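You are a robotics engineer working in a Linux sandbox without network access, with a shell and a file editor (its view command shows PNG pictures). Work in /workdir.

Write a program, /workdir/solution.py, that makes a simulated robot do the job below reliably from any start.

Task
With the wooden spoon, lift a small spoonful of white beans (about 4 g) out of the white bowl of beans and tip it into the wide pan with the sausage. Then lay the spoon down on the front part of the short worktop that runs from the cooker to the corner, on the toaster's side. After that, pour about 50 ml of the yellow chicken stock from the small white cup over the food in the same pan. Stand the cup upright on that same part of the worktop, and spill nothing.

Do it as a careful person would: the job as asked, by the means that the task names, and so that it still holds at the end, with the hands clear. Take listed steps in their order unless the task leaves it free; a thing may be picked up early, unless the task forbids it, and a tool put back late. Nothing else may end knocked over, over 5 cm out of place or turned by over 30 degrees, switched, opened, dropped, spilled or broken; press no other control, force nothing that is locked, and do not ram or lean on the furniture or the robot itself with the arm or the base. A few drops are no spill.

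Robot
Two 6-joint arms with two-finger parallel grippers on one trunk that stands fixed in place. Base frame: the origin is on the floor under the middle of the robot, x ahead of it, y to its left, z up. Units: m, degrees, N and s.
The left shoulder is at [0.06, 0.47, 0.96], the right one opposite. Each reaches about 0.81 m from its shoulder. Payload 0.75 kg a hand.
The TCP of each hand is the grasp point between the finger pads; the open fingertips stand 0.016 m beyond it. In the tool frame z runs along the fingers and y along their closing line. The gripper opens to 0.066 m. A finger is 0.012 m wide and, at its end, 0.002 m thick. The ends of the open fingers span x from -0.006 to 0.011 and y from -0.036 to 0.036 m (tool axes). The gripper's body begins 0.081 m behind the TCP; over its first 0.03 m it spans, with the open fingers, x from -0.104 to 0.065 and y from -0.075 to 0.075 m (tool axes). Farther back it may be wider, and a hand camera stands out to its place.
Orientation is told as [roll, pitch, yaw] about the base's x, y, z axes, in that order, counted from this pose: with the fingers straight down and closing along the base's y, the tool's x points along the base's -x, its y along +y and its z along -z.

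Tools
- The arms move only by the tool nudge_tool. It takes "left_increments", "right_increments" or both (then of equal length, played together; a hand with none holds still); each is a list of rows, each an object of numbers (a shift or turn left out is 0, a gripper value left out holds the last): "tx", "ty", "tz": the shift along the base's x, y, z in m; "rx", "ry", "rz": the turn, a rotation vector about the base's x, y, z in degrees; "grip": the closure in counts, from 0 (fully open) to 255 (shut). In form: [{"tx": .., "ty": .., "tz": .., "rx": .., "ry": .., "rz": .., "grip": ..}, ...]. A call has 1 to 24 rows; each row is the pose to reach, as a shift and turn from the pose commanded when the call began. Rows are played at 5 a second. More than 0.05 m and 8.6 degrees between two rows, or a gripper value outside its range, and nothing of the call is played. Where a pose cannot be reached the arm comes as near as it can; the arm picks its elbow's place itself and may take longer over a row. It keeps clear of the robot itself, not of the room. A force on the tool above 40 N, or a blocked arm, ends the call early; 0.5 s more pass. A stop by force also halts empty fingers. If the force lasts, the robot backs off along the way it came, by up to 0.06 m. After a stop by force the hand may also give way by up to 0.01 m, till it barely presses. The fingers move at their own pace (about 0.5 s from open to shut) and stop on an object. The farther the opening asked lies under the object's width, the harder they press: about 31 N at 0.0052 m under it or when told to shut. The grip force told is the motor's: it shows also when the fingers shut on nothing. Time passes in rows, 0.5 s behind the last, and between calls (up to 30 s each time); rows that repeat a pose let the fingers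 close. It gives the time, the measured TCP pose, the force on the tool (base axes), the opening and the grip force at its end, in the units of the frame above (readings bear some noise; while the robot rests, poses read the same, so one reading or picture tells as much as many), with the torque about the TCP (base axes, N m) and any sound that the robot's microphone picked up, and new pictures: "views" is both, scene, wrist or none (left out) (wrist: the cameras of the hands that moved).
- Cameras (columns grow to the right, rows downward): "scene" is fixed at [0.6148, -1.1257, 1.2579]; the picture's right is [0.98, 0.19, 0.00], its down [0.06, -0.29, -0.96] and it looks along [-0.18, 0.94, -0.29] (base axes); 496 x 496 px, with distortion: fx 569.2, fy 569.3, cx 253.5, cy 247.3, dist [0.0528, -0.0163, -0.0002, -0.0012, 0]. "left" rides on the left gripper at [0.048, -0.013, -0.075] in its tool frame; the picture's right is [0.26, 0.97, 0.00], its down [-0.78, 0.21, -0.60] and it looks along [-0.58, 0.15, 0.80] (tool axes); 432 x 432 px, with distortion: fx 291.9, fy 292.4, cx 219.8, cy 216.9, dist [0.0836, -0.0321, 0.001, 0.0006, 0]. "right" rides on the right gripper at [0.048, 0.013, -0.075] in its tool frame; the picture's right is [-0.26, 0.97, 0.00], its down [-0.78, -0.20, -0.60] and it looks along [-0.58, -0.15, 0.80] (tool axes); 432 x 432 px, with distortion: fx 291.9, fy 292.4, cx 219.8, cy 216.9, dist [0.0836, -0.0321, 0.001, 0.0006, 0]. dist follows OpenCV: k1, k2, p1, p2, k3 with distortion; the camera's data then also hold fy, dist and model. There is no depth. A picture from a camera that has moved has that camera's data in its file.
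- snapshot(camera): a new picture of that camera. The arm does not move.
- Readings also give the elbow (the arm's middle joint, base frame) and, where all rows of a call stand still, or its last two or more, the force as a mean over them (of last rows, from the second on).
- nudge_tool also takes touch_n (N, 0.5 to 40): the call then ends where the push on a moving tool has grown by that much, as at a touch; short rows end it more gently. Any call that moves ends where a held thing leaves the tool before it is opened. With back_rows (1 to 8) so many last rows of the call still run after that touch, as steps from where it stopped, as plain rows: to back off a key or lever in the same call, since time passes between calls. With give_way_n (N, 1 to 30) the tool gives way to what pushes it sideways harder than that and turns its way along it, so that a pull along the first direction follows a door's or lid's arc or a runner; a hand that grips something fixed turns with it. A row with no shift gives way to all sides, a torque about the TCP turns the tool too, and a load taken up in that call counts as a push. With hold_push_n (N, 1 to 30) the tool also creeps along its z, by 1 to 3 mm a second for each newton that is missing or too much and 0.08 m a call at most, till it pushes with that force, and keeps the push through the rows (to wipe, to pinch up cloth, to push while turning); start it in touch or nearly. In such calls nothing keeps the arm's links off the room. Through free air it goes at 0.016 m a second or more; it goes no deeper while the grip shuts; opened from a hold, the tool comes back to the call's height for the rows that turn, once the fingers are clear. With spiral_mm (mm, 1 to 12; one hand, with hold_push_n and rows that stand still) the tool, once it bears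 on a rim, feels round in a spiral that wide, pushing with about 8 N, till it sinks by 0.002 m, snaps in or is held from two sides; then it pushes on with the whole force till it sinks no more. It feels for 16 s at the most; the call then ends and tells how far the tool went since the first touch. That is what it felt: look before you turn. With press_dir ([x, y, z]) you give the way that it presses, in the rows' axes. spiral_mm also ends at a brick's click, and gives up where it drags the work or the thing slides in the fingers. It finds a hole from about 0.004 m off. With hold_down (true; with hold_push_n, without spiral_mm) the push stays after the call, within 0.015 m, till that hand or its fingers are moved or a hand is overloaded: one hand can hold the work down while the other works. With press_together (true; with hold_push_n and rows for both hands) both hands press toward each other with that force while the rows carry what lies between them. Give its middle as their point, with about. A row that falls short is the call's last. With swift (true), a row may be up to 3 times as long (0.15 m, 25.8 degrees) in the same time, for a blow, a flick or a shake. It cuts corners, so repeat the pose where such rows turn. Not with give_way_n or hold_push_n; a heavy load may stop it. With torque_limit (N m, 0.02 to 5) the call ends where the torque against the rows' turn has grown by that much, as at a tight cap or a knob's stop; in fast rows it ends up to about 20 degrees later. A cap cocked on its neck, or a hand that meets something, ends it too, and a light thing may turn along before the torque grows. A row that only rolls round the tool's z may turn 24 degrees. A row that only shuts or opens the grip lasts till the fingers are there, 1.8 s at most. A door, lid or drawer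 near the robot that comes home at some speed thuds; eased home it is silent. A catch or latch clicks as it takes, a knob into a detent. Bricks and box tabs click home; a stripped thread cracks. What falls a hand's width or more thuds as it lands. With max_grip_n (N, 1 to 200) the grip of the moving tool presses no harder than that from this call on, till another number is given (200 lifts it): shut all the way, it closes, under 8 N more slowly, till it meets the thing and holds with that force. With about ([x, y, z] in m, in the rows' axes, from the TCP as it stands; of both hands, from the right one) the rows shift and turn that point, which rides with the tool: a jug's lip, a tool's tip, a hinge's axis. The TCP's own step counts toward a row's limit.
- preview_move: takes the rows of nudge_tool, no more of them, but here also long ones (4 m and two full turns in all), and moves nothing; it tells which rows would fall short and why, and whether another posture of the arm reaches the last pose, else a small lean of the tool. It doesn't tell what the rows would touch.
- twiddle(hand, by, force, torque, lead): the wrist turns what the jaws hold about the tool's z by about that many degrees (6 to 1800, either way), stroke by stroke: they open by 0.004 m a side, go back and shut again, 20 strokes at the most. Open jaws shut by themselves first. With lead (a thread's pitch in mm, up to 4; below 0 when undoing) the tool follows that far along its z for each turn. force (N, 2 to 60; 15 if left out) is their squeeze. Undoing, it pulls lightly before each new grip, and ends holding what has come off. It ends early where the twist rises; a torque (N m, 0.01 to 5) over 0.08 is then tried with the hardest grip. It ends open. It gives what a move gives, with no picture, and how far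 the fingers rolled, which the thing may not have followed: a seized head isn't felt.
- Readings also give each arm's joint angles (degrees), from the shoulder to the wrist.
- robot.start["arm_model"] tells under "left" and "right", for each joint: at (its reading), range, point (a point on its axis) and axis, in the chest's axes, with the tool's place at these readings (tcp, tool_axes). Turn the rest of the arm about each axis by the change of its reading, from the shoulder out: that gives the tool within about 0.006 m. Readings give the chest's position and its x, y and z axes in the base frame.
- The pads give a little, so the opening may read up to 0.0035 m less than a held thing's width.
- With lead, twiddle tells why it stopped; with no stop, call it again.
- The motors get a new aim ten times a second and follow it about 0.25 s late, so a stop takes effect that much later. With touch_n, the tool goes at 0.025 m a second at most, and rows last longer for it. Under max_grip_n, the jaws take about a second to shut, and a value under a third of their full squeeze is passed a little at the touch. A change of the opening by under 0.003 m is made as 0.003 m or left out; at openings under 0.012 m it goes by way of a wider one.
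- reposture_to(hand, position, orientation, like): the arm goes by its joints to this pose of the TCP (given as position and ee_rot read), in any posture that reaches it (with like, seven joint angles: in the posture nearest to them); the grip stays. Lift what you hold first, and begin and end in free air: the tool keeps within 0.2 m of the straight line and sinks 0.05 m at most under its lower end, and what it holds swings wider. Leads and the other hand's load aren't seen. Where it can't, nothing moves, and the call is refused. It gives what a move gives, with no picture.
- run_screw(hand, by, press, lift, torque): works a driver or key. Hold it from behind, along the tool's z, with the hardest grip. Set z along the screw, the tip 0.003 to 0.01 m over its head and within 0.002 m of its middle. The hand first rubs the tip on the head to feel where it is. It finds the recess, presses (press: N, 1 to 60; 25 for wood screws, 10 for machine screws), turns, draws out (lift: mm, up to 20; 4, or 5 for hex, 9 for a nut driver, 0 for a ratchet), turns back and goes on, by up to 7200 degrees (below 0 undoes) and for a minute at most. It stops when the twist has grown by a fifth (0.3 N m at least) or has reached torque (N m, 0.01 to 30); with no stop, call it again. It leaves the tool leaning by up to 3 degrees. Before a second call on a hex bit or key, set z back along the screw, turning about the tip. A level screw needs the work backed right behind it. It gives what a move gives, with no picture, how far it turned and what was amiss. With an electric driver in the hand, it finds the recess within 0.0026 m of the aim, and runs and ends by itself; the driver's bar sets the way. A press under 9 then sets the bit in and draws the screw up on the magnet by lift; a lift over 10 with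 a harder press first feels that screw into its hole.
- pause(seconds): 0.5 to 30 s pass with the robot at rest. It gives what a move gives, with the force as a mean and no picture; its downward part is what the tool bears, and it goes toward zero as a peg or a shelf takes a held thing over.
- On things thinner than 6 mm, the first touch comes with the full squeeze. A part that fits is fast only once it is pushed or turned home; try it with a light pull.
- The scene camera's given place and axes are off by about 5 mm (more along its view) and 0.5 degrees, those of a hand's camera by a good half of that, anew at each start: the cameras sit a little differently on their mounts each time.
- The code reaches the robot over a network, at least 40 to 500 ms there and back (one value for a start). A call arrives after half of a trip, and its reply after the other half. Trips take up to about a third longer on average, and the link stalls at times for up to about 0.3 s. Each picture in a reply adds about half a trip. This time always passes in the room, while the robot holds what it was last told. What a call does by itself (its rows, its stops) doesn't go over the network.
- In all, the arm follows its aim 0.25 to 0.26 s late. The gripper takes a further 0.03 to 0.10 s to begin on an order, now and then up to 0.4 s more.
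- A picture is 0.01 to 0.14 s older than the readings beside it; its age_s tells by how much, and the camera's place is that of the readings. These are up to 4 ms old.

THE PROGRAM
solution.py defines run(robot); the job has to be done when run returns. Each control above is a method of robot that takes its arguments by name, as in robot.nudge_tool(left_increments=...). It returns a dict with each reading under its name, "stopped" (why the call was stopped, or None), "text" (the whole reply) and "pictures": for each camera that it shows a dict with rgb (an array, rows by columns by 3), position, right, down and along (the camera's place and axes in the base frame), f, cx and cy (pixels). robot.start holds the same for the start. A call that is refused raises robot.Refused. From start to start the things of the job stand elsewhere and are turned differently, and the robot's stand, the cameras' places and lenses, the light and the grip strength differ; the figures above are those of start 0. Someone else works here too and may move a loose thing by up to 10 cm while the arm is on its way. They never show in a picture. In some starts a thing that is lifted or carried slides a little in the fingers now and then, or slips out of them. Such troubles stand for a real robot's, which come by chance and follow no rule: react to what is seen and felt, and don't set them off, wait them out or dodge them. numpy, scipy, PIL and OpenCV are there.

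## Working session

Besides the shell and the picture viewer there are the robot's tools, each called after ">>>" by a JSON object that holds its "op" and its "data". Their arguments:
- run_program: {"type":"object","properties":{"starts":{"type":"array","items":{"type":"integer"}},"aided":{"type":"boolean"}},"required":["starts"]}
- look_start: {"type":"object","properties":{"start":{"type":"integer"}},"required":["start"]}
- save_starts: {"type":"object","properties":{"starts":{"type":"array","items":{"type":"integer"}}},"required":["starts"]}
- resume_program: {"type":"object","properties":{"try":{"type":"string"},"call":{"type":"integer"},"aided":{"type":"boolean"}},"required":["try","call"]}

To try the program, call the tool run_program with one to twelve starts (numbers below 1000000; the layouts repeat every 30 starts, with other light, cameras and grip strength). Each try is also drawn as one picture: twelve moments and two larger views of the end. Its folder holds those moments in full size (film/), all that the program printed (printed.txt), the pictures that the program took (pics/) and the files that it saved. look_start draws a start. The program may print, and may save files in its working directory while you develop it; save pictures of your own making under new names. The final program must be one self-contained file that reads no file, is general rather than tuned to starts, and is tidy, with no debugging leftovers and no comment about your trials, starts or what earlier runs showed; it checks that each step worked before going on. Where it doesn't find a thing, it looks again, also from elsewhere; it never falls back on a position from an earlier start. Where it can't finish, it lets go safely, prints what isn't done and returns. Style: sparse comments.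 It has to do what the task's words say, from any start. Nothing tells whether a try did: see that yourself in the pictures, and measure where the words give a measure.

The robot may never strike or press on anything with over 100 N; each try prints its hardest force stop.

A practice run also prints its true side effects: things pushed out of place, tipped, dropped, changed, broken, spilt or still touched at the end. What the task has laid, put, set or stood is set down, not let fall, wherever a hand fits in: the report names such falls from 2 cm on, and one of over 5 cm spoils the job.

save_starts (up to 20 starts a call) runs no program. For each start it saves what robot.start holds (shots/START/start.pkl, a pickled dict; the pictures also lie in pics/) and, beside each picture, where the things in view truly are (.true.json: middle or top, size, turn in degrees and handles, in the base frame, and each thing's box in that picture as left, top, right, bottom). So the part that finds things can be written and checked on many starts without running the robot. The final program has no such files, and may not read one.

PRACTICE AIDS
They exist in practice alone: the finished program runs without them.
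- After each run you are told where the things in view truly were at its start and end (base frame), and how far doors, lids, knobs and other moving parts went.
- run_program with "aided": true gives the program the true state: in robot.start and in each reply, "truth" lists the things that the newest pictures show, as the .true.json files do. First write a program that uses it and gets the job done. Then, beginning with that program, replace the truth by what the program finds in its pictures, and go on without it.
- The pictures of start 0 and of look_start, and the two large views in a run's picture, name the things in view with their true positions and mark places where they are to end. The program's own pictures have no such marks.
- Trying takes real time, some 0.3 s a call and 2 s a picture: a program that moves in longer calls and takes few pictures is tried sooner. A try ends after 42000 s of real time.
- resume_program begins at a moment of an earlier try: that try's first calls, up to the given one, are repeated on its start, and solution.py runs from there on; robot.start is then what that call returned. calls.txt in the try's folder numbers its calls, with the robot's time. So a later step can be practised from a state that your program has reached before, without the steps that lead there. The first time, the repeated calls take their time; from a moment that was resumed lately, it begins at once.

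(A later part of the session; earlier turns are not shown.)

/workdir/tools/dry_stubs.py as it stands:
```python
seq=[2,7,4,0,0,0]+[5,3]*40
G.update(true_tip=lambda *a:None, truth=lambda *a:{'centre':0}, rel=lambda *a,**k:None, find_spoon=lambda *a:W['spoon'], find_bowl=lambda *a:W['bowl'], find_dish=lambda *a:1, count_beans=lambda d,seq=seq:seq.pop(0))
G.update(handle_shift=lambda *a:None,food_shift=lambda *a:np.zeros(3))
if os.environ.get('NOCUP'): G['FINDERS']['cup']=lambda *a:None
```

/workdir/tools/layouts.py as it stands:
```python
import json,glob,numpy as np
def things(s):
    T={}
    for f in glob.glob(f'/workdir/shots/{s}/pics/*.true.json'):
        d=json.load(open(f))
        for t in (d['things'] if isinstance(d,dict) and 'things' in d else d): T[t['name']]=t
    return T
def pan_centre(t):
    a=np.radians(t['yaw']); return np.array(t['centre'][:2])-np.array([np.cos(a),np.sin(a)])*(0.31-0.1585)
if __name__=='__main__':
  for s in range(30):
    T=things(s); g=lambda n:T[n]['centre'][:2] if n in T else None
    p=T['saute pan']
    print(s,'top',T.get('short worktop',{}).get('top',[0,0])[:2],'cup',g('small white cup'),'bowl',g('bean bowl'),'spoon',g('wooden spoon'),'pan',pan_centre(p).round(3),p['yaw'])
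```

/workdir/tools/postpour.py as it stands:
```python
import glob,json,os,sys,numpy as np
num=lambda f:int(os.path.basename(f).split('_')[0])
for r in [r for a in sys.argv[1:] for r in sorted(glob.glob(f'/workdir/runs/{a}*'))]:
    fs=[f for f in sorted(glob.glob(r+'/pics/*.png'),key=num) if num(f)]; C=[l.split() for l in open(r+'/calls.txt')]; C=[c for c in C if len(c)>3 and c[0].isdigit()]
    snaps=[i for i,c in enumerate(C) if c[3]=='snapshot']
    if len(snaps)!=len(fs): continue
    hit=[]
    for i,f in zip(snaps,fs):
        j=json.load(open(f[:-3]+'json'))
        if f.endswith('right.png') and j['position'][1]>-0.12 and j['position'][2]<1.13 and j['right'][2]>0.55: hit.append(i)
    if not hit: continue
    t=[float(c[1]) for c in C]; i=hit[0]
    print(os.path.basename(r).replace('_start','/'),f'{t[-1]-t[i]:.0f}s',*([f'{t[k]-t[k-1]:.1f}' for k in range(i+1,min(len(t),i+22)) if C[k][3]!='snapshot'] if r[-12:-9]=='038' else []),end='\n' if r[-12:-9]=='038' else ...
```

```bash
cd /workdir; echo ----; cat notes.txt | tail -30; ls dev; ls -la runs/039_start183 runs/040_start183; cat runs/040_start183/printed.txt | tail -30; cat runs/040_start183/calls.txt | tail; python3 tools/postpour.py 038
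```

```text
----
base0.py
common.py
cuploop.py
cuponly.py
debug.py
e1.py
e10.py
e11.py
e2.py
e3.py
e4.py
e5.py
e6.py
e7.py
e8.py
e9.py
kin.py
r1.py
r2.py
spill0.py
spill1.py
state.py
stockonly.py
variant.json
runs/039_start183:
total 6192
drwxr-xr-x   4 agent agent    4096 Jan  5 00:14 .
drwxr-xr-x 163 agent agent    4096 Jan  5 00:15 ..
-rw-r--r--   1 agent agent    3209 Jan  1  1970 calls.txt
drwxr-xr-x   2 agent agent    4096 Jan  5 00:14 film
-rw-r--r--   1 agent agent 1032906 Jan  1  1970 film.png
-rw-r--r--   1 agent agent 5162393 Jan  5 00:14 log.pkl
-rw-r--r--   1 agent agent   12372 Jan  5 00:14 notes.txt
drwxr-xr-x   2 agent agent    4096 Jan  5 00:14 pics
-rw-r--r--   1 agent agent     306 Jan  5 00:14 printed.txt
-rw-r--r--   1 agent agent   91609 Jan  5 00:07 solution.py
-rw-r--r--   1 agent agent    2226 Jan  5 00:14 state.pkl

runs/040_start183:
total 1684
drwxr-xr-x   4 agent agent    4096 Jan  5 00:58 .
drwxr-xr-x 163 agent agent    4096 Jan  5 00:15 ..
-rw-r--r--   1 agent agent    3385 Jan  1  1970 calls.txt
drwxr-xr-x   2 agent agent    4096 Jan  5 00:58 film
-rw-r--r--   1 agent agent 1074194 Jan  1  1970 film.png
-rw-r--r--   1 agent agent  517010 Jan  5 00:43 log.pkl
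-rw-r--r--   1 agent agent     283 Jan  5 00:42 notes.txt
drwxr-xr-x   2 agent agent    4096 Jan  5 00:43 pics
-rw-r--r--   1 agent agent      38 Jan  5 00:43 printed.txt
-rw-r--r--   1 agent agent   94928 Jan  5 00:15 solution.py
{'rate': 4} lip [1.018, 1.007, 0.998]
151 225.4 s snapshot
152 225.6 s snapshot
153 228.3 s nudge_tool
154 231.5 s nudge_tool
155 231.7 s snapshot
156 232.8 s nudge_tool
157 232.9 s snapshot
158 235.6 s nudge_tool
159 235.7 s snapshot
160 235.9 s snapshot
038/173 31s 4.1 2.0 2.6 4.8 2.8 2.6 4.1 2.3 2.2 1.0 2.0
038/174 36s 4.5 2.5 2.9 4.9 3.3 3.0 3.7 2.8 2.7 1.5 2.2
038/175 29s 2.0 2.8 5.1 3.1 2.9 3.3 2.5 3.1 1.1 2.3
038/177 33s 4.1 2.3 2.7 5.0 3.2 2.8 4.3 2.6 2.1 1.1 1.9
038/178 27s 2.1 2.7 5.2 2.8 2.6 3.2 2.4 3.2 0.9 1.8
038/179 35s 1.7 3.0 2.1 2.6 6.5 3.0 2.6 4.2 2.4 3.4 0.9 2.2
038/180 28s 2.2 2.7 4.7 3.2 2.8 3.3 2.5 2.5 1.1 2.1
038/181 38s 2.2 3.5 2.7 3.1 5.2 3.4 3.0 4.4 2.7 2.3 1.4 1.9
038/182 32s 4.2 2.0 2.8 4.9 2.9 2.5 3.4 2.6 2.5 1.2 1.9
038/183 33s 4.1 2.1 2.6 6.3 2.9 2.6 3.3 2.4 3.2 0.9 2.1
```

```bash
cd /workdir && ls -lt dev | head; cat tools/dry.py; cat tools/holdstat.py; cat tools/dev.py
```

```text
total 96
-rw-r--r-- 1 agent agent 3011 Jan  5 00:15 state.py
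-rw-r--r-- 1 agent agent 1691 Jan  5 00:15 spill1.py
-rw-r--r-- 1 agent agent 1383 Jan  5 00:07 spill0.py
-rw-r--r-- 1 agent agent  467 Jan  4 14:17 stockonly.py
-rw-r--r-- 1 agent agent  380 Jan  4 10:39 cuploop.py
-rw-r--r-- 1 agent agent  163 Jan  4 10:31 cuponly.py
-rw-r--r-- 1 agent agent  761 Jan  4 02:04 common.py
-rw-r--r-- 1 agent agent   12 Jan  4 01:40 variant.json
-rw-r--r-- 1 agent agent 2120 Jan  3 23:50 e11.py
"""dry.py [-m] LAYOUTS : run solution.py against a kinematic mock, perception stubbed by the truth"""
import sys, os, io, re, traceback, pickle, multiprocessing as mp
sys.path.insert(0,'/workdir/tools')
from layouts import things
import numpy as np
def one(arg):
    s, seed = arg
    os.makedirs(f'/tmp/dry/{s}_{seed}',exist_ok=True); os.chdir(f'/tmp/dry/{s}_{seed}')
    G={'__name__':'sol'}; exec(compile(open('/workdir/solution.py').read().replace('run = debugged(run)',''),'solution.py','exec'),G)
    import cv2; cv2.setNumThreads(1)
    g=type('g',(),{k:staticmethod(v) if callable(v) and not isinstance(v,type) else v for k,v in G.items() if not k.startswith('__')})
    T=things(s); rng=np.random.default_rng(seed*100+s); TOP=g.TOP
    start=pickle.load(open(f'/workdir/shots/{s}/start.pkl','rb'))
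    sp=T['wooden spoon']; c=np.array(sp['centre']); way=g.unit((c-sp['handles'][0])*[1,1,0])
    p=T['saute pan']; c2=np.array(p['centre']); d=g.unit((np.array(p['handles'][0])-c2)*[1,1,0])
    ph=T.get('phone'); front=(T['short worktop']['top'][0]-0.17) if 'short worktop' in T else (0.35 if s in(16,19) else 0.30); side=(T['short worktop']['top'][1]+0.255) if 'short worktop' in T else -0.135
    W=dict(spoon=(g.at_height(c+way*0.1255,TOP+0.011),way),bowl=g.at_height(T['bean bowl']['centre'],TOP),cup=g.at_height(T['small white cup']['centre'],TOP),pan=g.at_height(c2-d*0.111,0.944))
    def room(skip=None):
        r=g.Room(front,side)
        for k,v in W.items(): setattr(r,k,None if k==skip else v)
        return r
    if seed:
        k=['spoon','bowl','cup','pan'][seed%4]
        for _ in range(500):
            sh=g.level(rng.uniform(0,360))*rng.uniform(0.04,0.1)
            if k=='spoon': new=(W[k][0]+sh,way); pts=new[0]+np.vstack([np.outer(np.linspace(-.29,.03,20),way),g.ring(np.zeros(3),0.026,8)])
            else: new=W[k]+sh; pts=g.ring(new,{'bowl':.073,'cup':.025,'pan':.157}[k],24)
            if k=='pan':
                if new[1]-0.157>side and new[0]-0.157>front-0.03: W[k]=new; break
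            elif room(k).sunk(np.vstack([pts,g.middle(new)]),0.008)<=0 and pts[:,0].min()>front and pts[:,1].max()<side: W[k]=new; break
    off=np.r_[rng.normal(0,[.5,.6,2.5,1,2.5]),0,0,rng.normal(0,[.003,.002,.003,.004])]
    class Robot:
        class Refused(Exception): pass
        def __init__(s): s.start=start; s.r={k:v for k,v in start.items()}; s.worst=(-1,None); s.rows=0; s.calls=0; s.held=None
        def nudge_tool(s,**k):
            side='right' if 'right_increments' in k else 'left'; rows=k[side+'_increments']; assert 1<=len(rows)<=24
            p0,R0=g.read_pose(s.r,side); last=np.zeros(6); s.r=dict(s.r); s.calls+=1
            for r in rows:
                v=np.array([r[n] for n in('tx','ty','tz','rx','ry','rz')]); s.rows+=1
                assert np.linalg.norm((v-last)[:3])<=0.05 and np.linalg.norm(g.rotvec(g.spin(v[3:])@g.spin(last[3:]).T))<=8.6,'row too long'; last=v
                if 'grip' in r:
                    w=0.066*(1-r['grip']/255); tp=M[side].true(p0,R0)[0]
                    if r['grip']>230 and side=='right':
                        s.held=s.held or ('cup' if g.apart(tp,W['cup'])<0.03 else 'spoon'); w=0.043 if s.held=='cup' else 0.006 if tp[2]>0.95 else 0.009
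                    elif side=='right' and s.held and (w>0.03 or s.held=='cup'):
                        if s.held=='cup': W['cup']=g.at_height(g.placed(M[side].true(p0,R0),g.GRIP_POINT),TOP)
                        else: R=M[side].true(p0,R0)[1]; wy=g.unit(-R[:,0]*[1,1,0]); W['spoon']=(g.at_height(tp+wy*0.11,TOP+0.011),wy)
                        s.held=None
                    s.r[side+'_width']=w
                pose=M[side].true(p0+v[:3],g.spin(v[3:])@R0)
                if s.held=='cup' and side=='right' and abs(pose[1][2,1])>0.3: S['poured']=True
                sk=room(s.held).sunk(g.placed(pose,g.hand_shape(s.r[side+'_width'])),0.0,['spoon'] if pose[0][2]<0.945 else ['bowl'] if g.apart(pose[0],W['bowl'])<0.045 else [])
                if sk>s.worst[0]: s.worst=(round(float(sk),3),[f.name for f in traceback.extract_stack() if f.filename=='solution.py'][1:-1])
            s.r[side+'_position']=(p0+v[:3]).tolist(); s.r[side+'_ee_rot']=g.Rotation.from_matrix(g.spin(v[3:])@R0@g.DOWN.T).as_euler('xyz',degrees=True).tolist()
            s.r.update(stopped=None,text='',truth=[]); return s.r
        def snapshot(s,camera):
            s.calls+=1; p,R=g.read_pose(s.r,camera); p0,R0=g.read_pose(start,camera); l=dict(start['pictures'][camera]); D=R@R0.T
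            l['position']=p+D@(np.array(l['position'])-p0)
            for k in('right','down','along'): l[k]=D@l[k]
            return {'pictures':{camera:l}}
        def pause(s,seconds): return s.r
    M={'right':g.Model('right',off),'left':g.Model('left')}; S={}; R=Robot()
    def visible(P,pt): u=P.project(pt); return (u>15).all() and (u<417).all()
    for k in W: G['FINDERS'][k]=lambda P,t,k=k: W[k] if visible(P,g.middle(W[k])) else None
    G.update(calibrate_joints=lambda *a:(M['right'],8),calibrate_fingers=lambda p,m:m,find_edges=lambda *a:(front,side),
        headroom=lambda *a:0.049 if S.get('poured') else 0.015, fit_china=lambda P,gs,shape,*a:(W['cup' if shape is G['CUP_SHAPE'] else 'bowl'],0.8),
        fit_hold=lambda P,h,*a:(np.array(h,float),0.7),fit_seat=lambda P,t,h,*a:(np.array(h,float),0.7),bean_level=lambda *a:0.955,find_pan=lambda *a:W['pan'],log=lambda *a,**k:None,tag=lambda *a,**k:None,print=lambda *a,**k:print(*a,**k) if k else out.append(' '.join(map(str,a))))
    if os.path.exists('/workdir/tools/dry_stubs.py'): exec(open('/workdir/tools/dry_stubs.py').read(),{**globals(),**locals()})
    G['note']('WORLD',{k:np.round((g.middle(v) if k!='spoon' else v[0])[:2]-[front,side],3).tolist() for k,v in W.items()},round(front,3),round(side,3))
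    out=[]; G['FRICTION'][:]=0
    try: G['run'](R); res='ok'
    except Exception as e: res=repr(e)+' '+str([(f.name,f.lineno) for f in traceback.extract_tb(e.__traceback__)][2:])
    notes=open('notes.txt').read() if os.path.exists('notes.txt') else ''
    return s,seed,res,R.worst,R.rows,R.calls,notes,out
if __name__=='__main__':
    seeds=eval(sys.argv[2]) if len(sys.argv)>2 else [0]; pat=sys.argv[3] if len(sys.argv)>3 else None
    with mp.Pool() as pool: Rs=pool.map(one,[(s,k) for k in seeds for s in eval(sys.argv[1])],1)
    bad=0; groups={}
    for s,seed,res,worst,rows,calls,notes,out in Rs:
        extra=[re.sub(r'np.float64\(([^)]*)\)',r'\1',l) for l in notes.split('\n') if pat and re.search(pat,l)]
        extra=[re.sub(r'(\.\d{3})\d+',r'\1',l[l.index(']')+2:]) for l in extra]
        extra=list(dict.fromkeys(extra))
        fail=res!='ok' or worst[0]>0 or any('not done' in o.lower() for o in out); bad+=fail
        if fail or extra: groups.setdefault(' '.join(map(str,[res[:250],worst if worst[0]>0 else '',[o[:200] for o in out if 'not done' in o.lower()] or '',*extra])),[]).append(f'{s}' + (f'.{seed}' if seed else ''))
    for k,v in list(groups.items())[:32]: print(','.join(v),k)
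    print(len(Rs),'runs',bad,'bad; rows',np.mean([r[4] for r in Rs]).round(),'calls',np.mean([r[5] for r in Rs]).round())
exec(open('/workdir/tools/dev.py').read())
import multiprocessing as mp
cv2.setNumThreads(1); note=lambda *a:None
def one(f):
    out=[]
    for l in pickle.load(open(f,'rb')):
        if l['tag'] not in('straddle','held'): continue
        p=l['reply']['pictures']['right']; p['rgb']=cv2.imdecode(p['rgb'],1); P=pic(l); lean=np.degrees(np.arccos(-P.hand[1][2,2])); t=time.time()
        if l['tag']=='straddle': h,g=fit_hold(P,np.array([0,0,(lean-55)*0.0003,lean,0]),(0.012,0.007,0.008,1.5,0.75)); first=True; continue
        elif first: h,g=fit_hold(P,h*[1,0,1,1,0],(0.006,0.0024,0.005,3,1.5)); first=False; h0=h
        else: h,g=fit_hold(P,h0,SPANS)
        out.append((os.path.basename(f)[6:-4].replace('_start','.'),l['n'],g,time.time()-t,*((h-h0)*[1000,1000,1000,1,1])))
    return out
SPANS=(0.012,0.0004,0.048,18,0.75); exec(sys.argv[1])
with mp.Pool(2) as pool: R=sum(pool.map(one,sorted(glob.glob('/workdir/sets/hold_029*')+glob.glob('/workdir/sets/hold_03*')),1),[])
A=np.array([r[2:] for r in R]); print(len(A),'seen',np.percentile(A[:,0],[4,10,50]).round(2),'t',np.percentile(A[:,1],[50,100]).round(2),'dev90',np.percentile(abs(A[:,2:]),90,axis=0).round(1))
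print('; '.join(f'{r[0]}:{r[1]} g{r[2]:.2f} x{r[4]:.0f} z{r[6]:.0f} a{r[7]:.0f}' for r in R if (r[0]!='31.132' or r[1]==134) if r[2]<0.55 or abs(r[4])>8 or abs(r[6])>4 or abs(r[7])>5))
import sys,pickle,time,glob,json,os
sys.path.insert(0,'/workdir/tools')
for f in sorted(glob.glob('/workdir/src/*.py')): exec(compile(open(f).read(),f,'exec'))
from montage import montage
np.set_printoptions(suppress=True,linewidth=200,precision=3)
def bgr(P): return np.ascontiguousarray(P.rgb[...,::-1].astype(np.uint8))
def dots(im,uv,col=(0,0,255),k=1,o=(0,0),r=1):
    for u in np.reshape(uv,(-1,2)): cv2.circle(im,tuple(np.round((u-o+.5)*k-.5).astype(int).tolist()),r,col,-1)
note=print
def load(run):
    L=pickle.load(open(f'/workdir/runs/{run}/log.pkl','rb'))
    for l in L:
        for p in (l['reply'].get('pictures') or {}).values():
            if np.ndim(p['rgb'])<3: p['rgb']=cv2.imdecode(p['rgb'],1)
    return L
def pic(l, model=None):
    return Picture(l['reply'], model or Model(l.get('side','right'), l['x'], l['shift']))
def looks(L, side=None, tag=None):
    return [l for l in L if l['kind']=='look' and (side is None or l.get('side','right')==side) and (tag is None or l.get('tag','').startswith(tag))]
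def true_of(l, name):
    return next((t for t in l['reply'].get('truth',[]) if t['name']==name), None)
```

```bash
cd /workdir && cat dev/spill0.py dev/spill1.py dev/state.py; cat runs/039_start183/printed.txt; tail -5 runs/039_start183/calls.txt; cat runs/040_start183/notes.txt; cat src/26_room.py
```

```text
import base64
def run(robot):
    cook = Cook(robot); cook.survey(); arm = cook.arm
    beans, broth = Beans(cook), Stock(cook)
    def dump():
        if arm.holds is None: beans.gauge(); beans.take()
        size = 1.5
        while beans.served < 6:
            beans.sight_bowl()
            if not beans.sits_well(): beans.mend_grip()
            heading = beans.hover(); beans.scoop(heading, size); beans.shed(heading, 20); beans.count()
            if beans.load < 2: size += 1; continue
            spot = np.array([cook.room.front + 0.05, cook.room.side + 0.04, 1.02])
            beans.carry(beans.holding(spot, radial(spot)))
            arm.go(beans.holding(spot, radial(spot), 0, 70)); arm.go(beans.holding(spot, radial(spot)))
            beans.served += beans.load; beans.load = 0
    persist(arm, dump); persist(arm, beans.put_away)
    cook.sight_pan(); cook.watch('cup'); broth.gauge(); broth.take()
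    plan = broth.bring(70)
    state = dict(model=(arm.model.x, arm.model.camera_shift), room=vars(cook.room), tint=cook.tint, plan=plan,
                 broth={k: getattr(broth, k) for k in ('hold', 'seen_hold', 'depth')},
                 arms=[{k: getattr(a, k) for k in ('lead', 'trim', 'order', 'aimed', 'home')} for a in (arm, cook.helper)])
    pickle.dump(state, open('state.pkl', 'wb')); print(beans.served, 'dumped', state['broth'], plan, cook.room.pan)
def restore(robot):
    S = pickle.loads(base64.b64decode(STATE)); cook = Cook(robot)
    cook.arm.model = Model('right', *S['model']); cook.room = Room(0, 0); vars(cook.room).update(S['room']); cook.tint = S['tint']
    for a, s in zip((cook.arm, cook.helper), S['arms']): vars(a).update(s)
    b = Stock(cook); vars(b).update(S['broth']); cook.arm.holds = b
    return cook, b, S['plan']
def lip(b, plan, t):
    return placed(b.tilted(plan, t), hold_pose(b.hold)[0] + hold_pose(b.hold)[1] @ (turn(Z, -plan[1]) @ plan[2] * CUP_RADIUS + Z * CUP_HEIGHT))
def run(robot):
    cook, b, plan = restore(robot); arm = cook.arm; pan = cook.room.pan; out = radial(pan)
    if 'plan' in E:
        back, aside, heading, way = E['plan']
        plan = pan - level(out) * back + level(out + 90) * aside, out + heading, level(out + way)
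        arm.go(b.above(plan), step=0.012, degrees=4)
    final = brentq(lambda tilt: headroom_after(tilt) - b.depth - 52.5 / millilitres(1), 1, 89.9)
    onset = brentq(lambda tilt: headroom_after(tilt) - b.depth, 1, 89.9) - 6
    arm.go(*(b.tilted(plan, tilt) for tilt in np.linspace(0, onset, 8)), step=0.012, degrees=5)
    arm.settle(0.004, 1)
    arm.go(*(b.tilted(plan, tilt) for tilt in np.r_[np.arange(onset, final, E['rate']), final, final]), degrees=8.3)
    cook.helper.look()
    arm.go(*[b.tilted(plan, final)] * 2)
    cook.helper.look()
    top = b.above(plan)
    back = [(b.tilted(plan, final * (1 - s)), s) for s in np.linspace(0.1, 1, 10)]
    arm.go(*((p + (top[0] - back[-1][0][0]) * s, R) for (p, R), s in back), degrees=8)
    cook.helper.look(); arm.look()
    print(E, 'lip', [round(float(lip(b, plan, t)[2]), 3) for t in (35, 50, final)])
import base64
STATE = b'gASVpwgAAAAAAAB9lCiMBW1vZGVslIwWbnVtcHkuX2NvcmUubXVsdGlhcnJheZSMDF9yZWNvbnN0cnVjdJSTlIwFbnVtcHmUjAduZGFycmF5lJOUSwCFlEMBYpSHlFKUKEsBSwuFlGgFjAVkdHlwZZSTlIwCZjiUiYiHlFKUKEsDjAE8lE5OTkr/////Sv////9LAHSUYolDWG3nZyd8Jce/Im4pjyj83T/++PCB6jkWwItL3brd9uU/VcRxUroZ5L9Oi+n1oCvEv53VFhaiGcO/PF9eD530WL+nUW8fn+JUP1xZU1+0KVO/QyQjRo+MQz+UdJRiaARoB0sAhZRoCYeUUpQoSwFLA4WUaBGJQxiPkhoCYoM0v4m3OSuQyB4/7ehfFZPlXD+UdJRihpSMBHJvb22UfZQojAVmcm9udJRoAowGc2NhbGFylJOUaBFDCI1s5/up8dI/lIaUUpSMBHNpZGWUaCFoEUMIHgisHFpkw7+UhpRSlIwEYmFja5RoIWgRQwjn0iEp4G7iP5SGlFKUjARib3dslGgEaAdLAIWUaAmHlFKUKEsBSwOFlGgRiUMYKYVVbMpF3j/+C6T5XULdv3Noke18P+0/lHSUYowDY3VwlE6MBXNwb29ulGgEaAdLAIWUaAmHlFKUKEsBSwOFlGgRiUMYxhCqcYH41j9QETSWww/Lv5qZmZmZme0/lHSUYmgEaAdLAIWUaAmHlFKUKEsBSwOFlGgOjAJmNJSJiIeUUpQoSwNoEk5OTkr/////Sv////9LAHSUYolDDIVytLrw/38/AAAAgJR0lGKGlIwDcGFulGgEaAdLAIWUaAmHlFKUKEsBSwOFlGgRiUMYQeGvY61r4D9G6oSHblW1P2iR7Xw/Ne4/lHSUYnWMBHRpbnSUaARoB0sAhZRoCYeUUpQoSwFLAoWUaEKJQwhO38k96PaxPpR0lGKMBHBsYW6UaARoB0sAhZRoCYeUUpQoSwFLA4WUaBGJQxhi2f7e3gPgP+Yl3yldX7E/aJHtfD817j+UdJRiaCFoEUMIXe6aI6hXRECUhpRSlGgEaAdLAIWUaAmHlFKUKEsBSwOFlGgRiUMYAbbhfixu6j/LisXGMgrivwAAAAAAAAAAlHSUYoeUjAVicm90aJR9lCiMBGhvbGSUaARoB0sAhZRoCYeUUpQoSwFLBYWUaBGJQyhn018iBGBYvwOsfPUDc0+/AFqxJKkaVz9hy2jRN2lLQAAAAAAAAAAAlHSUYowJc2Vlbl9ob2xklGgEaAdLAIWUaAmHlFKUKEsBSwWFlGgRiUMoZ9NfIgRgWL8DrHz1A3NPv/ui11nLymQ/v1wyPO2fS0BfXCk5Hbrnv5R0lGKMBWRlcHRolGghaBFDCE031yVEyI4/lIaUUpR1jARhcm1zlF2UKH2UKIwEbGVhZJRoBGgHSwCFlGgJh5RSlChLAUsGhZRoEYlDMDMzMzMzM8M/MzMzMzMz6z/NzMzMzMzcv5qZmZmZmck/mpmZmZm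ZyT+amZmZmZm5v5R0lGKMBHRyaW2UaARoB0sAhZRoCYeUUpQoSwFLBoWUaBGJQzDmx1qA3UmrvwKhk41XouG/XvFabvT/+79CrB9h1HnRP7+k+SFgcuk/pFFhUDRR2L+UdJRijAVvcmRlcpRoBGgHSwCFlGgJh5RSlChLAUsDhZRoEYlDGD1FFvOGgd4/XHU0NGLmuD9y2nhNNLXwP5R0lGJoBGgHSwCFlGgJh5RSlChLAUsDSwOGlGgRiUNIQxbHdKVf37/gREAwteHkv3xtbStwfeI/qCJUTRdc07/EoMKWoPjnP2UWsPYJ3OI/D2IZuF0o6r9Pj2HTXje9P5/XQalOEeK/lHSUYoaUjAVhaW1lZJRoBGgHSwCFlGgJh5RSlChLAUsGhZRoEYlDMOn6KLRA/EtACQf6XyltREBhf+xW2odIQIMVsVKEFS7AYg9DjreKQkDfy3/mbh86QJR0lGKMBGhvbWWUaARoB0sAhZRoCYeUUpQoSwFLA4WUaBGJQxg/NV66SQzSP2kAb4EExdO/LGUZ4lgX8z+UdJRiaARoB0sAhZRoCYeUUpQoSwFLA0sDhpRoEYlDSO9BBA/g/++/au/TjsG+XL+KTV5bGG91v2LU0l9WmFy/RlQJlPn/7z9q79OOwb5cv5wqtFZOcnU/YtTSX1aYXL/vQQQP4P/vv5R0lGKGlHV9lChofWgEaAdLAIWUaAmHlFKUKEsBSwaFlGgRiUMwMzMzMzMzw78zMzMzMzPrv83MzMzMzNy/mpmZmZmZyT+amZmZmZnJP5qZmZmZmbm/lHSUYmiEaARoB0sAhZRoCYeUUpQoSwFLBoWUaBGJQzCZ5JV3aH/HP/dcy4Ilhu+/uPFyiIPEyD/41WdQlyaxv8BFjV38XN6/jH9bAAxPwD+UdJRiaItoBGgHSwCFlGgJh5RSlChLAUsDhZRoEYlDGG8zgclOJ9k/DrBReM1VyD/LXukqfXDzP5R0lGJoBGgHSwCFlGgJh5RSlChLAUsDSwOGlGgRiUNI4wcUULAg4r8HLgurRpLoP66+aHokJdM/2f4HNX0z5j/0CKFIOH3kP9YHOR+pGdW/Jg5nE9R13L9eANEnokWVP+Jjc593p+y/lHSUYoaUaJloBGgHSwCFlGgJh5RSlChLAUsGhZRoEYlDMKTryLzT6ULAStiU9nWhGkBjEfmyga9MQAR3lt+VqhPAcQcTN3VdV0Dh+Neo+b4mQJR0lGJooGgEaAdLAIWUaAmHlFKUKEsBSwOFlGgRiUMYodY07zhF0z+MSuoENBHePy9uowG8BfM/lHSUYmgEaAdLAIWUaAmHlFKUKEsBSwNLA4aUaBGJQ0jwQQQP4P/vvyDrJRBwmFy//YatMkxydb9i1NJfVphcv2WOTM78/+8/dD3emi4q476dKrRWTnJ1PwAAAAAAAJA799S0QOP/77+UdJRihpR1ZXUu'
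E = dict(rate=4)
9 dumped {'hold': array([-0.0015, -0.001 ,  0.0014, 54.822 ,  0.    ]), 'seen_hold': array([-0.0015, -0.001 ,  0.0025, 55.2494, -0.7415]), 'depth': np.float64(0.015030414967352046)} (array([0.5005, 0.0679, 0.944 ]), np.float64(40.68481869759555), array([ 0.8259, -0.5637,  0.    ])) [0.5131 0.0833 0.944 ]
148 218.6 s nudge_tool
149 218.8 s snapshot
150 225.2 s nudge_tool
151 225.4 s snapshot
152 225.6 s snapshot
[1]    err [-1.9  0.3 -3.5] [-0.2 -0.2  0.6] [3.8, 4.3, 3.3] 0.0426
[2]    err [-1.9  2.   5.1] [ 0.4 -0.5  0.5] [-19.8, -17.4, -0.5] 0.0425
[4]    err [-0.4  0.9  5.5] [ 0.5 -0.3  0.3] [-3.9, -3.3, 3.2] 0.0425
[6]    err [  3.   -0.5 -17. ] [-0.4  1.1 -0.6] [1.9, 1.5, -9.3] 0.0425


# ---------------------------------------------------------------- keeping clear

def box(xs, ys, zs):
    return np.stack(np.meshgrid(xs, ys, zs), -1).reshape(-1, 3)


BODY = np.vstack([box((-0.027, 0.027), np.linspace(-0.077, 0.077, 9), (-0.081, -0.111)),
                  box((-0.11, -0.06), (-0.025, 0.025), (-0.1, -0.155)),
                  box((0.035, 0.067), (-0.005, 0.033), (-0.07, -0.11)),
                  box((-0.03, 0.03), (-0.03, 0.03), np.linspace(-0.13, -0.23, 5))])


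def hand_shape(opening):
    """Points that wrap the hand, in the tool frame."""
    return np.vstack([BODY] + [box((-0.006 - 0.15 * back, 0.011 + 0.1 * back),
                                   np.array([-1, 1]) * (opening / 2 + 0.003 + 0.3 * back), 0.016 - back)
                               for back in np.linspace(0, 0.09, 7)])


def placed(pose, points):
    return pose[0] + points @ pose[1].T


class Room:
    """The worktop's edges, the line behind which it is crowded, and where things were last seen."""

    def __init__(self, front, side):
        self.front, self.side, self.back = front, side, front + 0.275
        self.bowl = self.cup = self.spoon = self.pan = None

    def on_front(self, p):
        return 0.03 < p[0] - self.front < 0.3 and 0.03 < self.side - p[1] < 0.48

    def solids(self, points):
        """For each thing: its name, how far the points lie beside it, and its height."""
        x, y, _ = points.T
        yield 'back', np.maximum(self.back - x, y - self.side + 0.04), 1.11
        yield 'robot', apart(points, SHOULDER['right']) - 0.07, 1.3
        if self.bowl is not None:
            yield 'bowl', apart(points, self.bowl) - BOWL_RADIUS, TOP + BOWL_HEIGHT
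        if self.cup is not None:
            yield 'cup', apart(points, self.cup) - CUP_RADIUS, TOP + CUP_HEIGHT
        if self.spoon is not None:
            head, way = self.spoon
            along = np.clip((points - head) @ way, HEAD_LENGTH / 2 - SPOON_LENGTH, 0.012)
            half = np.where(along > -0.02, HEAD_WIDTH / 2, 0.007)
            yield 'spoon', apart(points, head + along[:, None] * way) - half, head[2] + 0.004
        if self.pan is not None:
            r = apart(points, self.pan)
            sector = 0.82 * np.abs(y - self.pan[1]) - 0.57 * np.abs(x - self.pan[0])
            yield 'pan', r - PAN_RADIUS, FOOD_TOP
            yield 'pan', np.abs(r - PAN_RADIUS + 0.003) - 0.008, PAN_RIM
            yield 'pan', np.max([PAN_RADIUS - r, r - 0.47, sector], 0), np.interp(r, (0.16, 0.3), (0.995, 1.02))

    def sunk(self, points, margin, skip=()):
        """How far the points have to rise to stay the margin clear of all things but those named."""
        return max((height + margin - points[:, 2])[beside < margin].max(initial=-1.0)
                   for name, beside, height in self.solids(points) if name not in skip)
```

View /workdir/runs/038_start183/film.png

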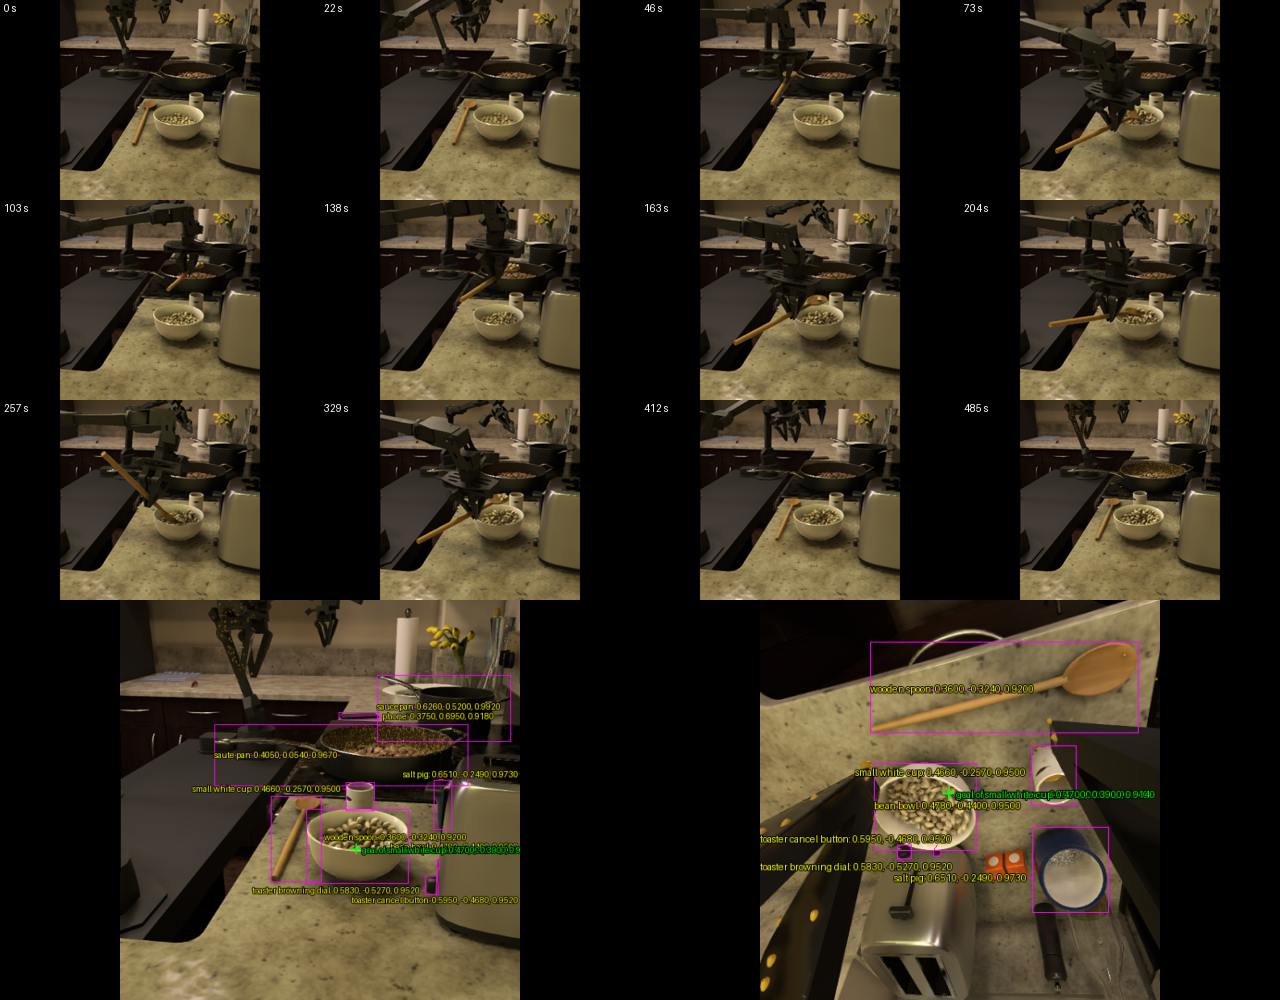

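```bash
cd /workdir && cat tools/picsheet.py; ls runs/038_start183/pics | grep png | sort -n | tail -12; ls runs/040_start183/pics runs/040_start183/film; tail -28 runs/038_start183/calls.txt
```

```text
import sys,glob,cv2,json,numpy as np
run,a,b=sys.argv[1],int(sys.argv[2]),int(sys.argv[3]); size=int(sys.argv[4]) if len(sys.argv)>4 else 260; cols=int(sys.argv[5]) if len(sys.argv)>5 else 5
fs=[f for f in sorted(glob.glob(f'/workdir/runs/{run}/pics/*.png')) if a<=int(f.split('/')[-1][:3])<=b]
ims=[]
for f in fs:
    im=cv2.resize(cv2.imread(f),(size,size),interpolation=cv2.INTER_AREA); j=json.load(open(f[:-3]+'json'))
    cv2.putText(im,f.split('/')[-1][:5]+' '+' '.join(f'{v:.3f}' for v in j['position']),(3,14),0,0.42,(0,255,255),1); ims.append(im)
while len(ims)%cols: ims.append(0*ims[0])
cv2.imwrite('/workdir/view/a.png',np.vstack([np.hstack(ims[i:i+cols]) for i in range(0,len(ims),cols)]))
273_right.png
276_right.png
278_right.png
280_right.png
282_left.png
283_right.png
286_right.png
288_right.png
292_right.png
294_right.png
296_right.png
301_right.png
runs/040_start183/film:
00_0s.png
01_16s.png
02_34s.png
03_45s.png
04_62s.png
05_84s.png
06_104s.png
07_125s.png
08_149s.png
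09_167s.png
10_200s.png
11_236s.png

runs/040_start183/pics:
183_right.json
183_right.png
186_left.json
186_left.png
188_left.json
188_left.png
190_left.json
190_left.png
191_right.json
191_right.png
235 433.6 s nudge_tool
236 433.7 s snapshot
237 436.2 s nudge_tool
238 436.3 s snapshot
239 438.8 s nudge_tool
240 438.9 s snapshot
241 445.2 s nudge_tool
242 445.4 s snapshot
243 445.5 s snapshot
244 449.0 s nudge_tool
245 451.7 s nudge_tool
246 451.9 s snapshot
247 456.0 s nudge_tool
248 456.1 s snapshot
249 458.2 s nudge_tool
250 460.8 s nudge_tool
251 460.9 s snapshot
252 467.2 s nudge_tool
253 467.3 s snapshot
254 470.2 s nudge_tool
255 470.3 s snapshot
256 472.9 s nudge_tool
257 476.2 s nudge_tool
258 478.6 s nudge_tool
259 481.8 s nudge_tool
260 482.0 s snapshot
261 482.9 s nudge_tool
262 485.0 s nudge_tool
```

```bash
cd /workdir && python3 - <<'E'
import cv2,numpy as np
fs=['runs/038_start183/pics/%d_right.png'%k for k in (288,292,294,301)]+['runs/040_start183/pics/%s.png'%k for k in ('186_left','188_left','190_left','191_right')]
ims=[cv2.resize(cv2.imread(f),(380,380),interpolation=cv2.INTER_AREA) for f in fs]
cv2.imwrite('view/a.png',np.vstack([np.hstack(ims[:4]),np.hstack(ims[4:])]))
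E
```

```text
(no output)
```

View /workdir/view/a.png

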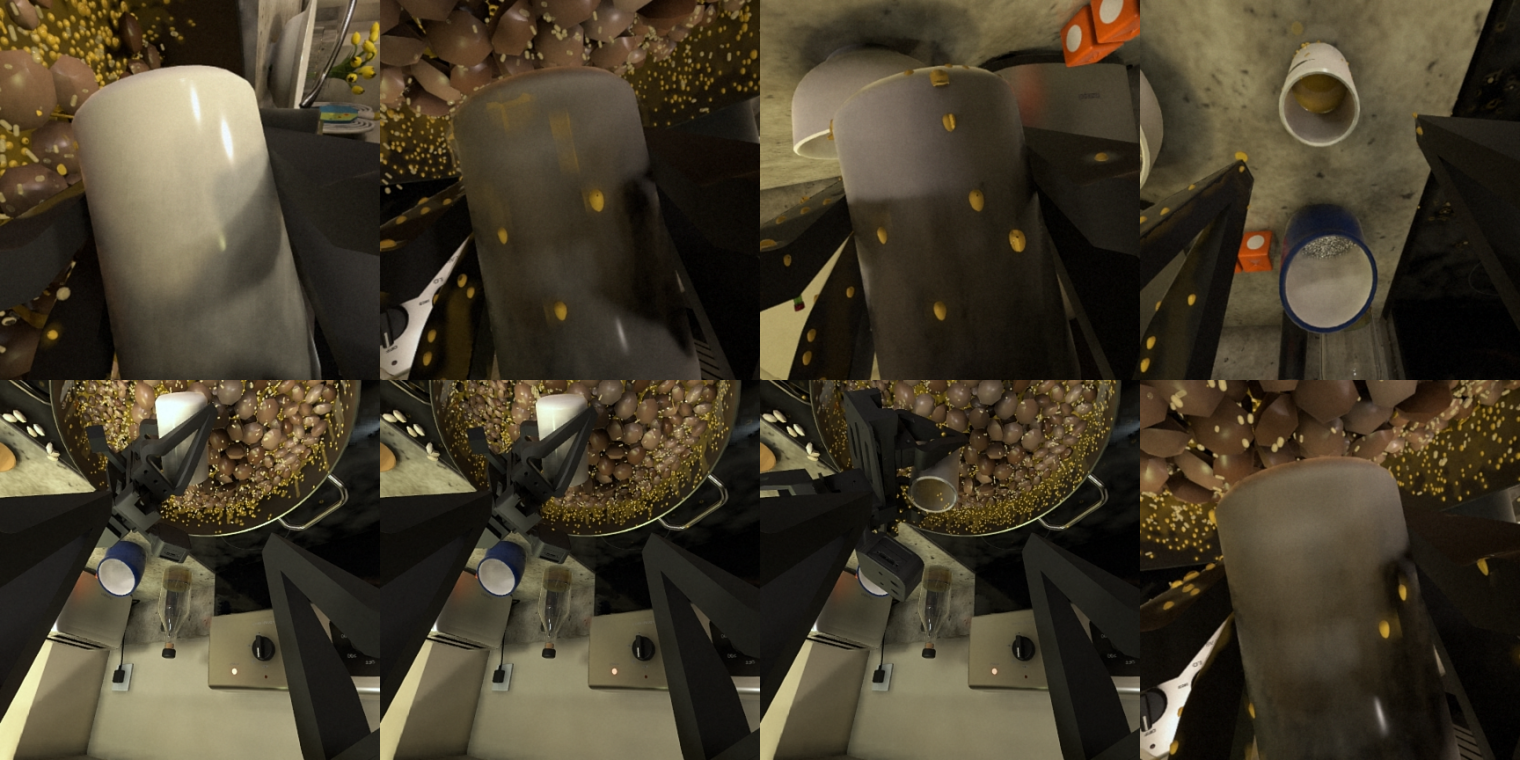

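```bash
cd /workdir && for d in 027 030 032 034 037; do echo "== $d"; grep -n "LAG" src_bak_$d/60_stock.py | head -1; sed -n '/def pour/,/def plan_stand/p' src_bak_$d/60_stock.py | grep -v '#D$' | tail -12; done; for r in 030 031 032 034 035 037 038; do echo $r $(cat runs/${r}_*/printed.txt | grep -o '[0-9.]* ml of stock went' | cut -d' ' -f1) $(grep -h RESULT runs/${r}_*/notes.txt 2>/dev/null| awk '{print substr($3,1,4)}' | grep -v '^0$'); done
```

```text
== 027
6:    WANTED, SLACK, LAG = 50, 8, 2.5  # ml; the lag has not yet run out when the cup comes up again
        arm.go(*(self.tilted(plan, tilt) for tilt in np.linspace(0, onset, 8)), step=0.012, degrees=5)
        if self.check_hold():
            arm.go(self.tilted(plan, onset), step=0.012, degrees=5)
        arm.settle(0.004, 1)
        arm.go(*(self.tilted(plan, tilt) for tilt in np.r_[np.arange(onset, final, V['rate']), final, final]))
        self.check_hold()
        arm.go(*[self.tilted(plan, final)] * 2)
        top = self.above(plan)
        back = [(self.tilted(plan, final * (1 - s)), s) for s in np.linspace(0.1, 1, 10)]
        arm.go(*((p + (top[0] - back[-1][0][0]) * s, R) for (p, R), s in back), degrees=8)

    def plan_stand(self):
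== 030
6:    WANTED, SLACK, LAG = 50, 8, 2.5  # ml; the lag has not yet run out when the cup comes up again
        if self.check_hold():
            arm.go(self.tilted(plan, onset), step=0.012, degrees=5)
        arm.settle(0.004, 1)
        self.tipped = True
        arm.go(*(self.tilted(plan, tilt) for tilt in np.r_[np.arange(onset, final, 4), final, final]))
        self.check_hold()
        arm.go(*[self.tilted(plan, final)] * 2)
        top = self.above(plan)
        back = [(self.tilted(plan, final * (1 - s)), s) for s in np.linspace(0.1, 1, 10)]
        arm.go(*((p + (top[0] - back[-1][0][0]) * s, R) for (p, R), s in back), degrees=8)

    def plan_stand(self):
== 032
6:    WANTED, SLACK, LAG = 50, 8, 2.5  # ml; the lag has not yet run out when the cup comes up again
        if self.check_hold():
            arm.go(self.tilted(plan, onset), step=0.012, degrees=5)
        arm.settle(0.004, 1)
        self.tipped = True
        arm.go(*(self.tilted(plan, tilt) for tilt in np.r_[np.arange(onset, final, 4), final, final]))
        self.check_hold()
        arm.go(*[self.tilted(plan, final)] * 2)
        top = self.above(plan)
        back = [(self.tilted(plan, final * (1 - s)), s) for s in np.linspace(0.1, 1, 10)]
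        arm.go(*((p + (top[0] - back[-1][0][0]) * s, R) for (p, R), s in back), degrees=8)

    def plan_stand(self):
== 034
6:    WANTED, SLACK, LAG = 50, 8, 2.5  # ml; the lag has not yet run out when the cup comes up again
        if self.check_hold():
            arm.go(self.tilted(plan, onset), step=0.012, degrees=5)
        arm.settle(0.004, 1)
        self.tipped = True
        arm.go(*(self.tilted(plan, tilt) for tilt in np.r_[np.arange(onset, final, 4), final, final]))
        self.check_hold()
        arm.go(*[self.tilted(plan, final)] * 2)
        top = self.above(plan)
        back = [(self.tilted(plan, final * (1 - s)), s) for s in np.linspace(0.1, 1, 10)]
        arm.go(*((p + (top[0] - back[-1][0][0]) * s, R) for (p, R), s in back), degrees=8)

    def plan_stand(self):
== 037
6:    WANTED, SLACK, LAG = 50, 8, 2.5  # ml; the lag has not yet run out when the cup comes up again
        if self.check_hold():
            arm.go(self.tilted(plan, onset), step=0.012, degrees=5)
        arm.settle(0.004, 1)
        self.tipped = True
        arm.go(*(self.tilted(plan, tilt) for tilt in np.r_[np.arange(onset, final, 4), final, final]))
        self.check_hold()
        arm.go(*[self.tilted(plan, final)] * 2)
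        top = self.above(plan)
        back = [(self.tilted(plan, final * (1 - s)), s) for s in np.linspace(0.1, 1, 10)]
        arm.go(*((p + (top[0] - back[-1][0][0]) * s, R) for (p, R), s in back), degrees=8)

    def plan_stand(self):
030 49.5 50.9 52.6 50.1 48.4 52.0 52.0
031 49.8 46.9 50.5 49.1 49.9 54.2 47.3 48.8 49.9 48.9 47.8
032 49.4 53.7 52.4 54.7 50.1 49.4 52.4 51.3 46.8 55.9 48.7 51.0
034
035 51 49 49 50 54 48 50 52 55 51 47
037 55 48 51 51 50 49 51 52 52 49 53
038 47 51 53 51 53 50 52 49 51 47 48 50
```

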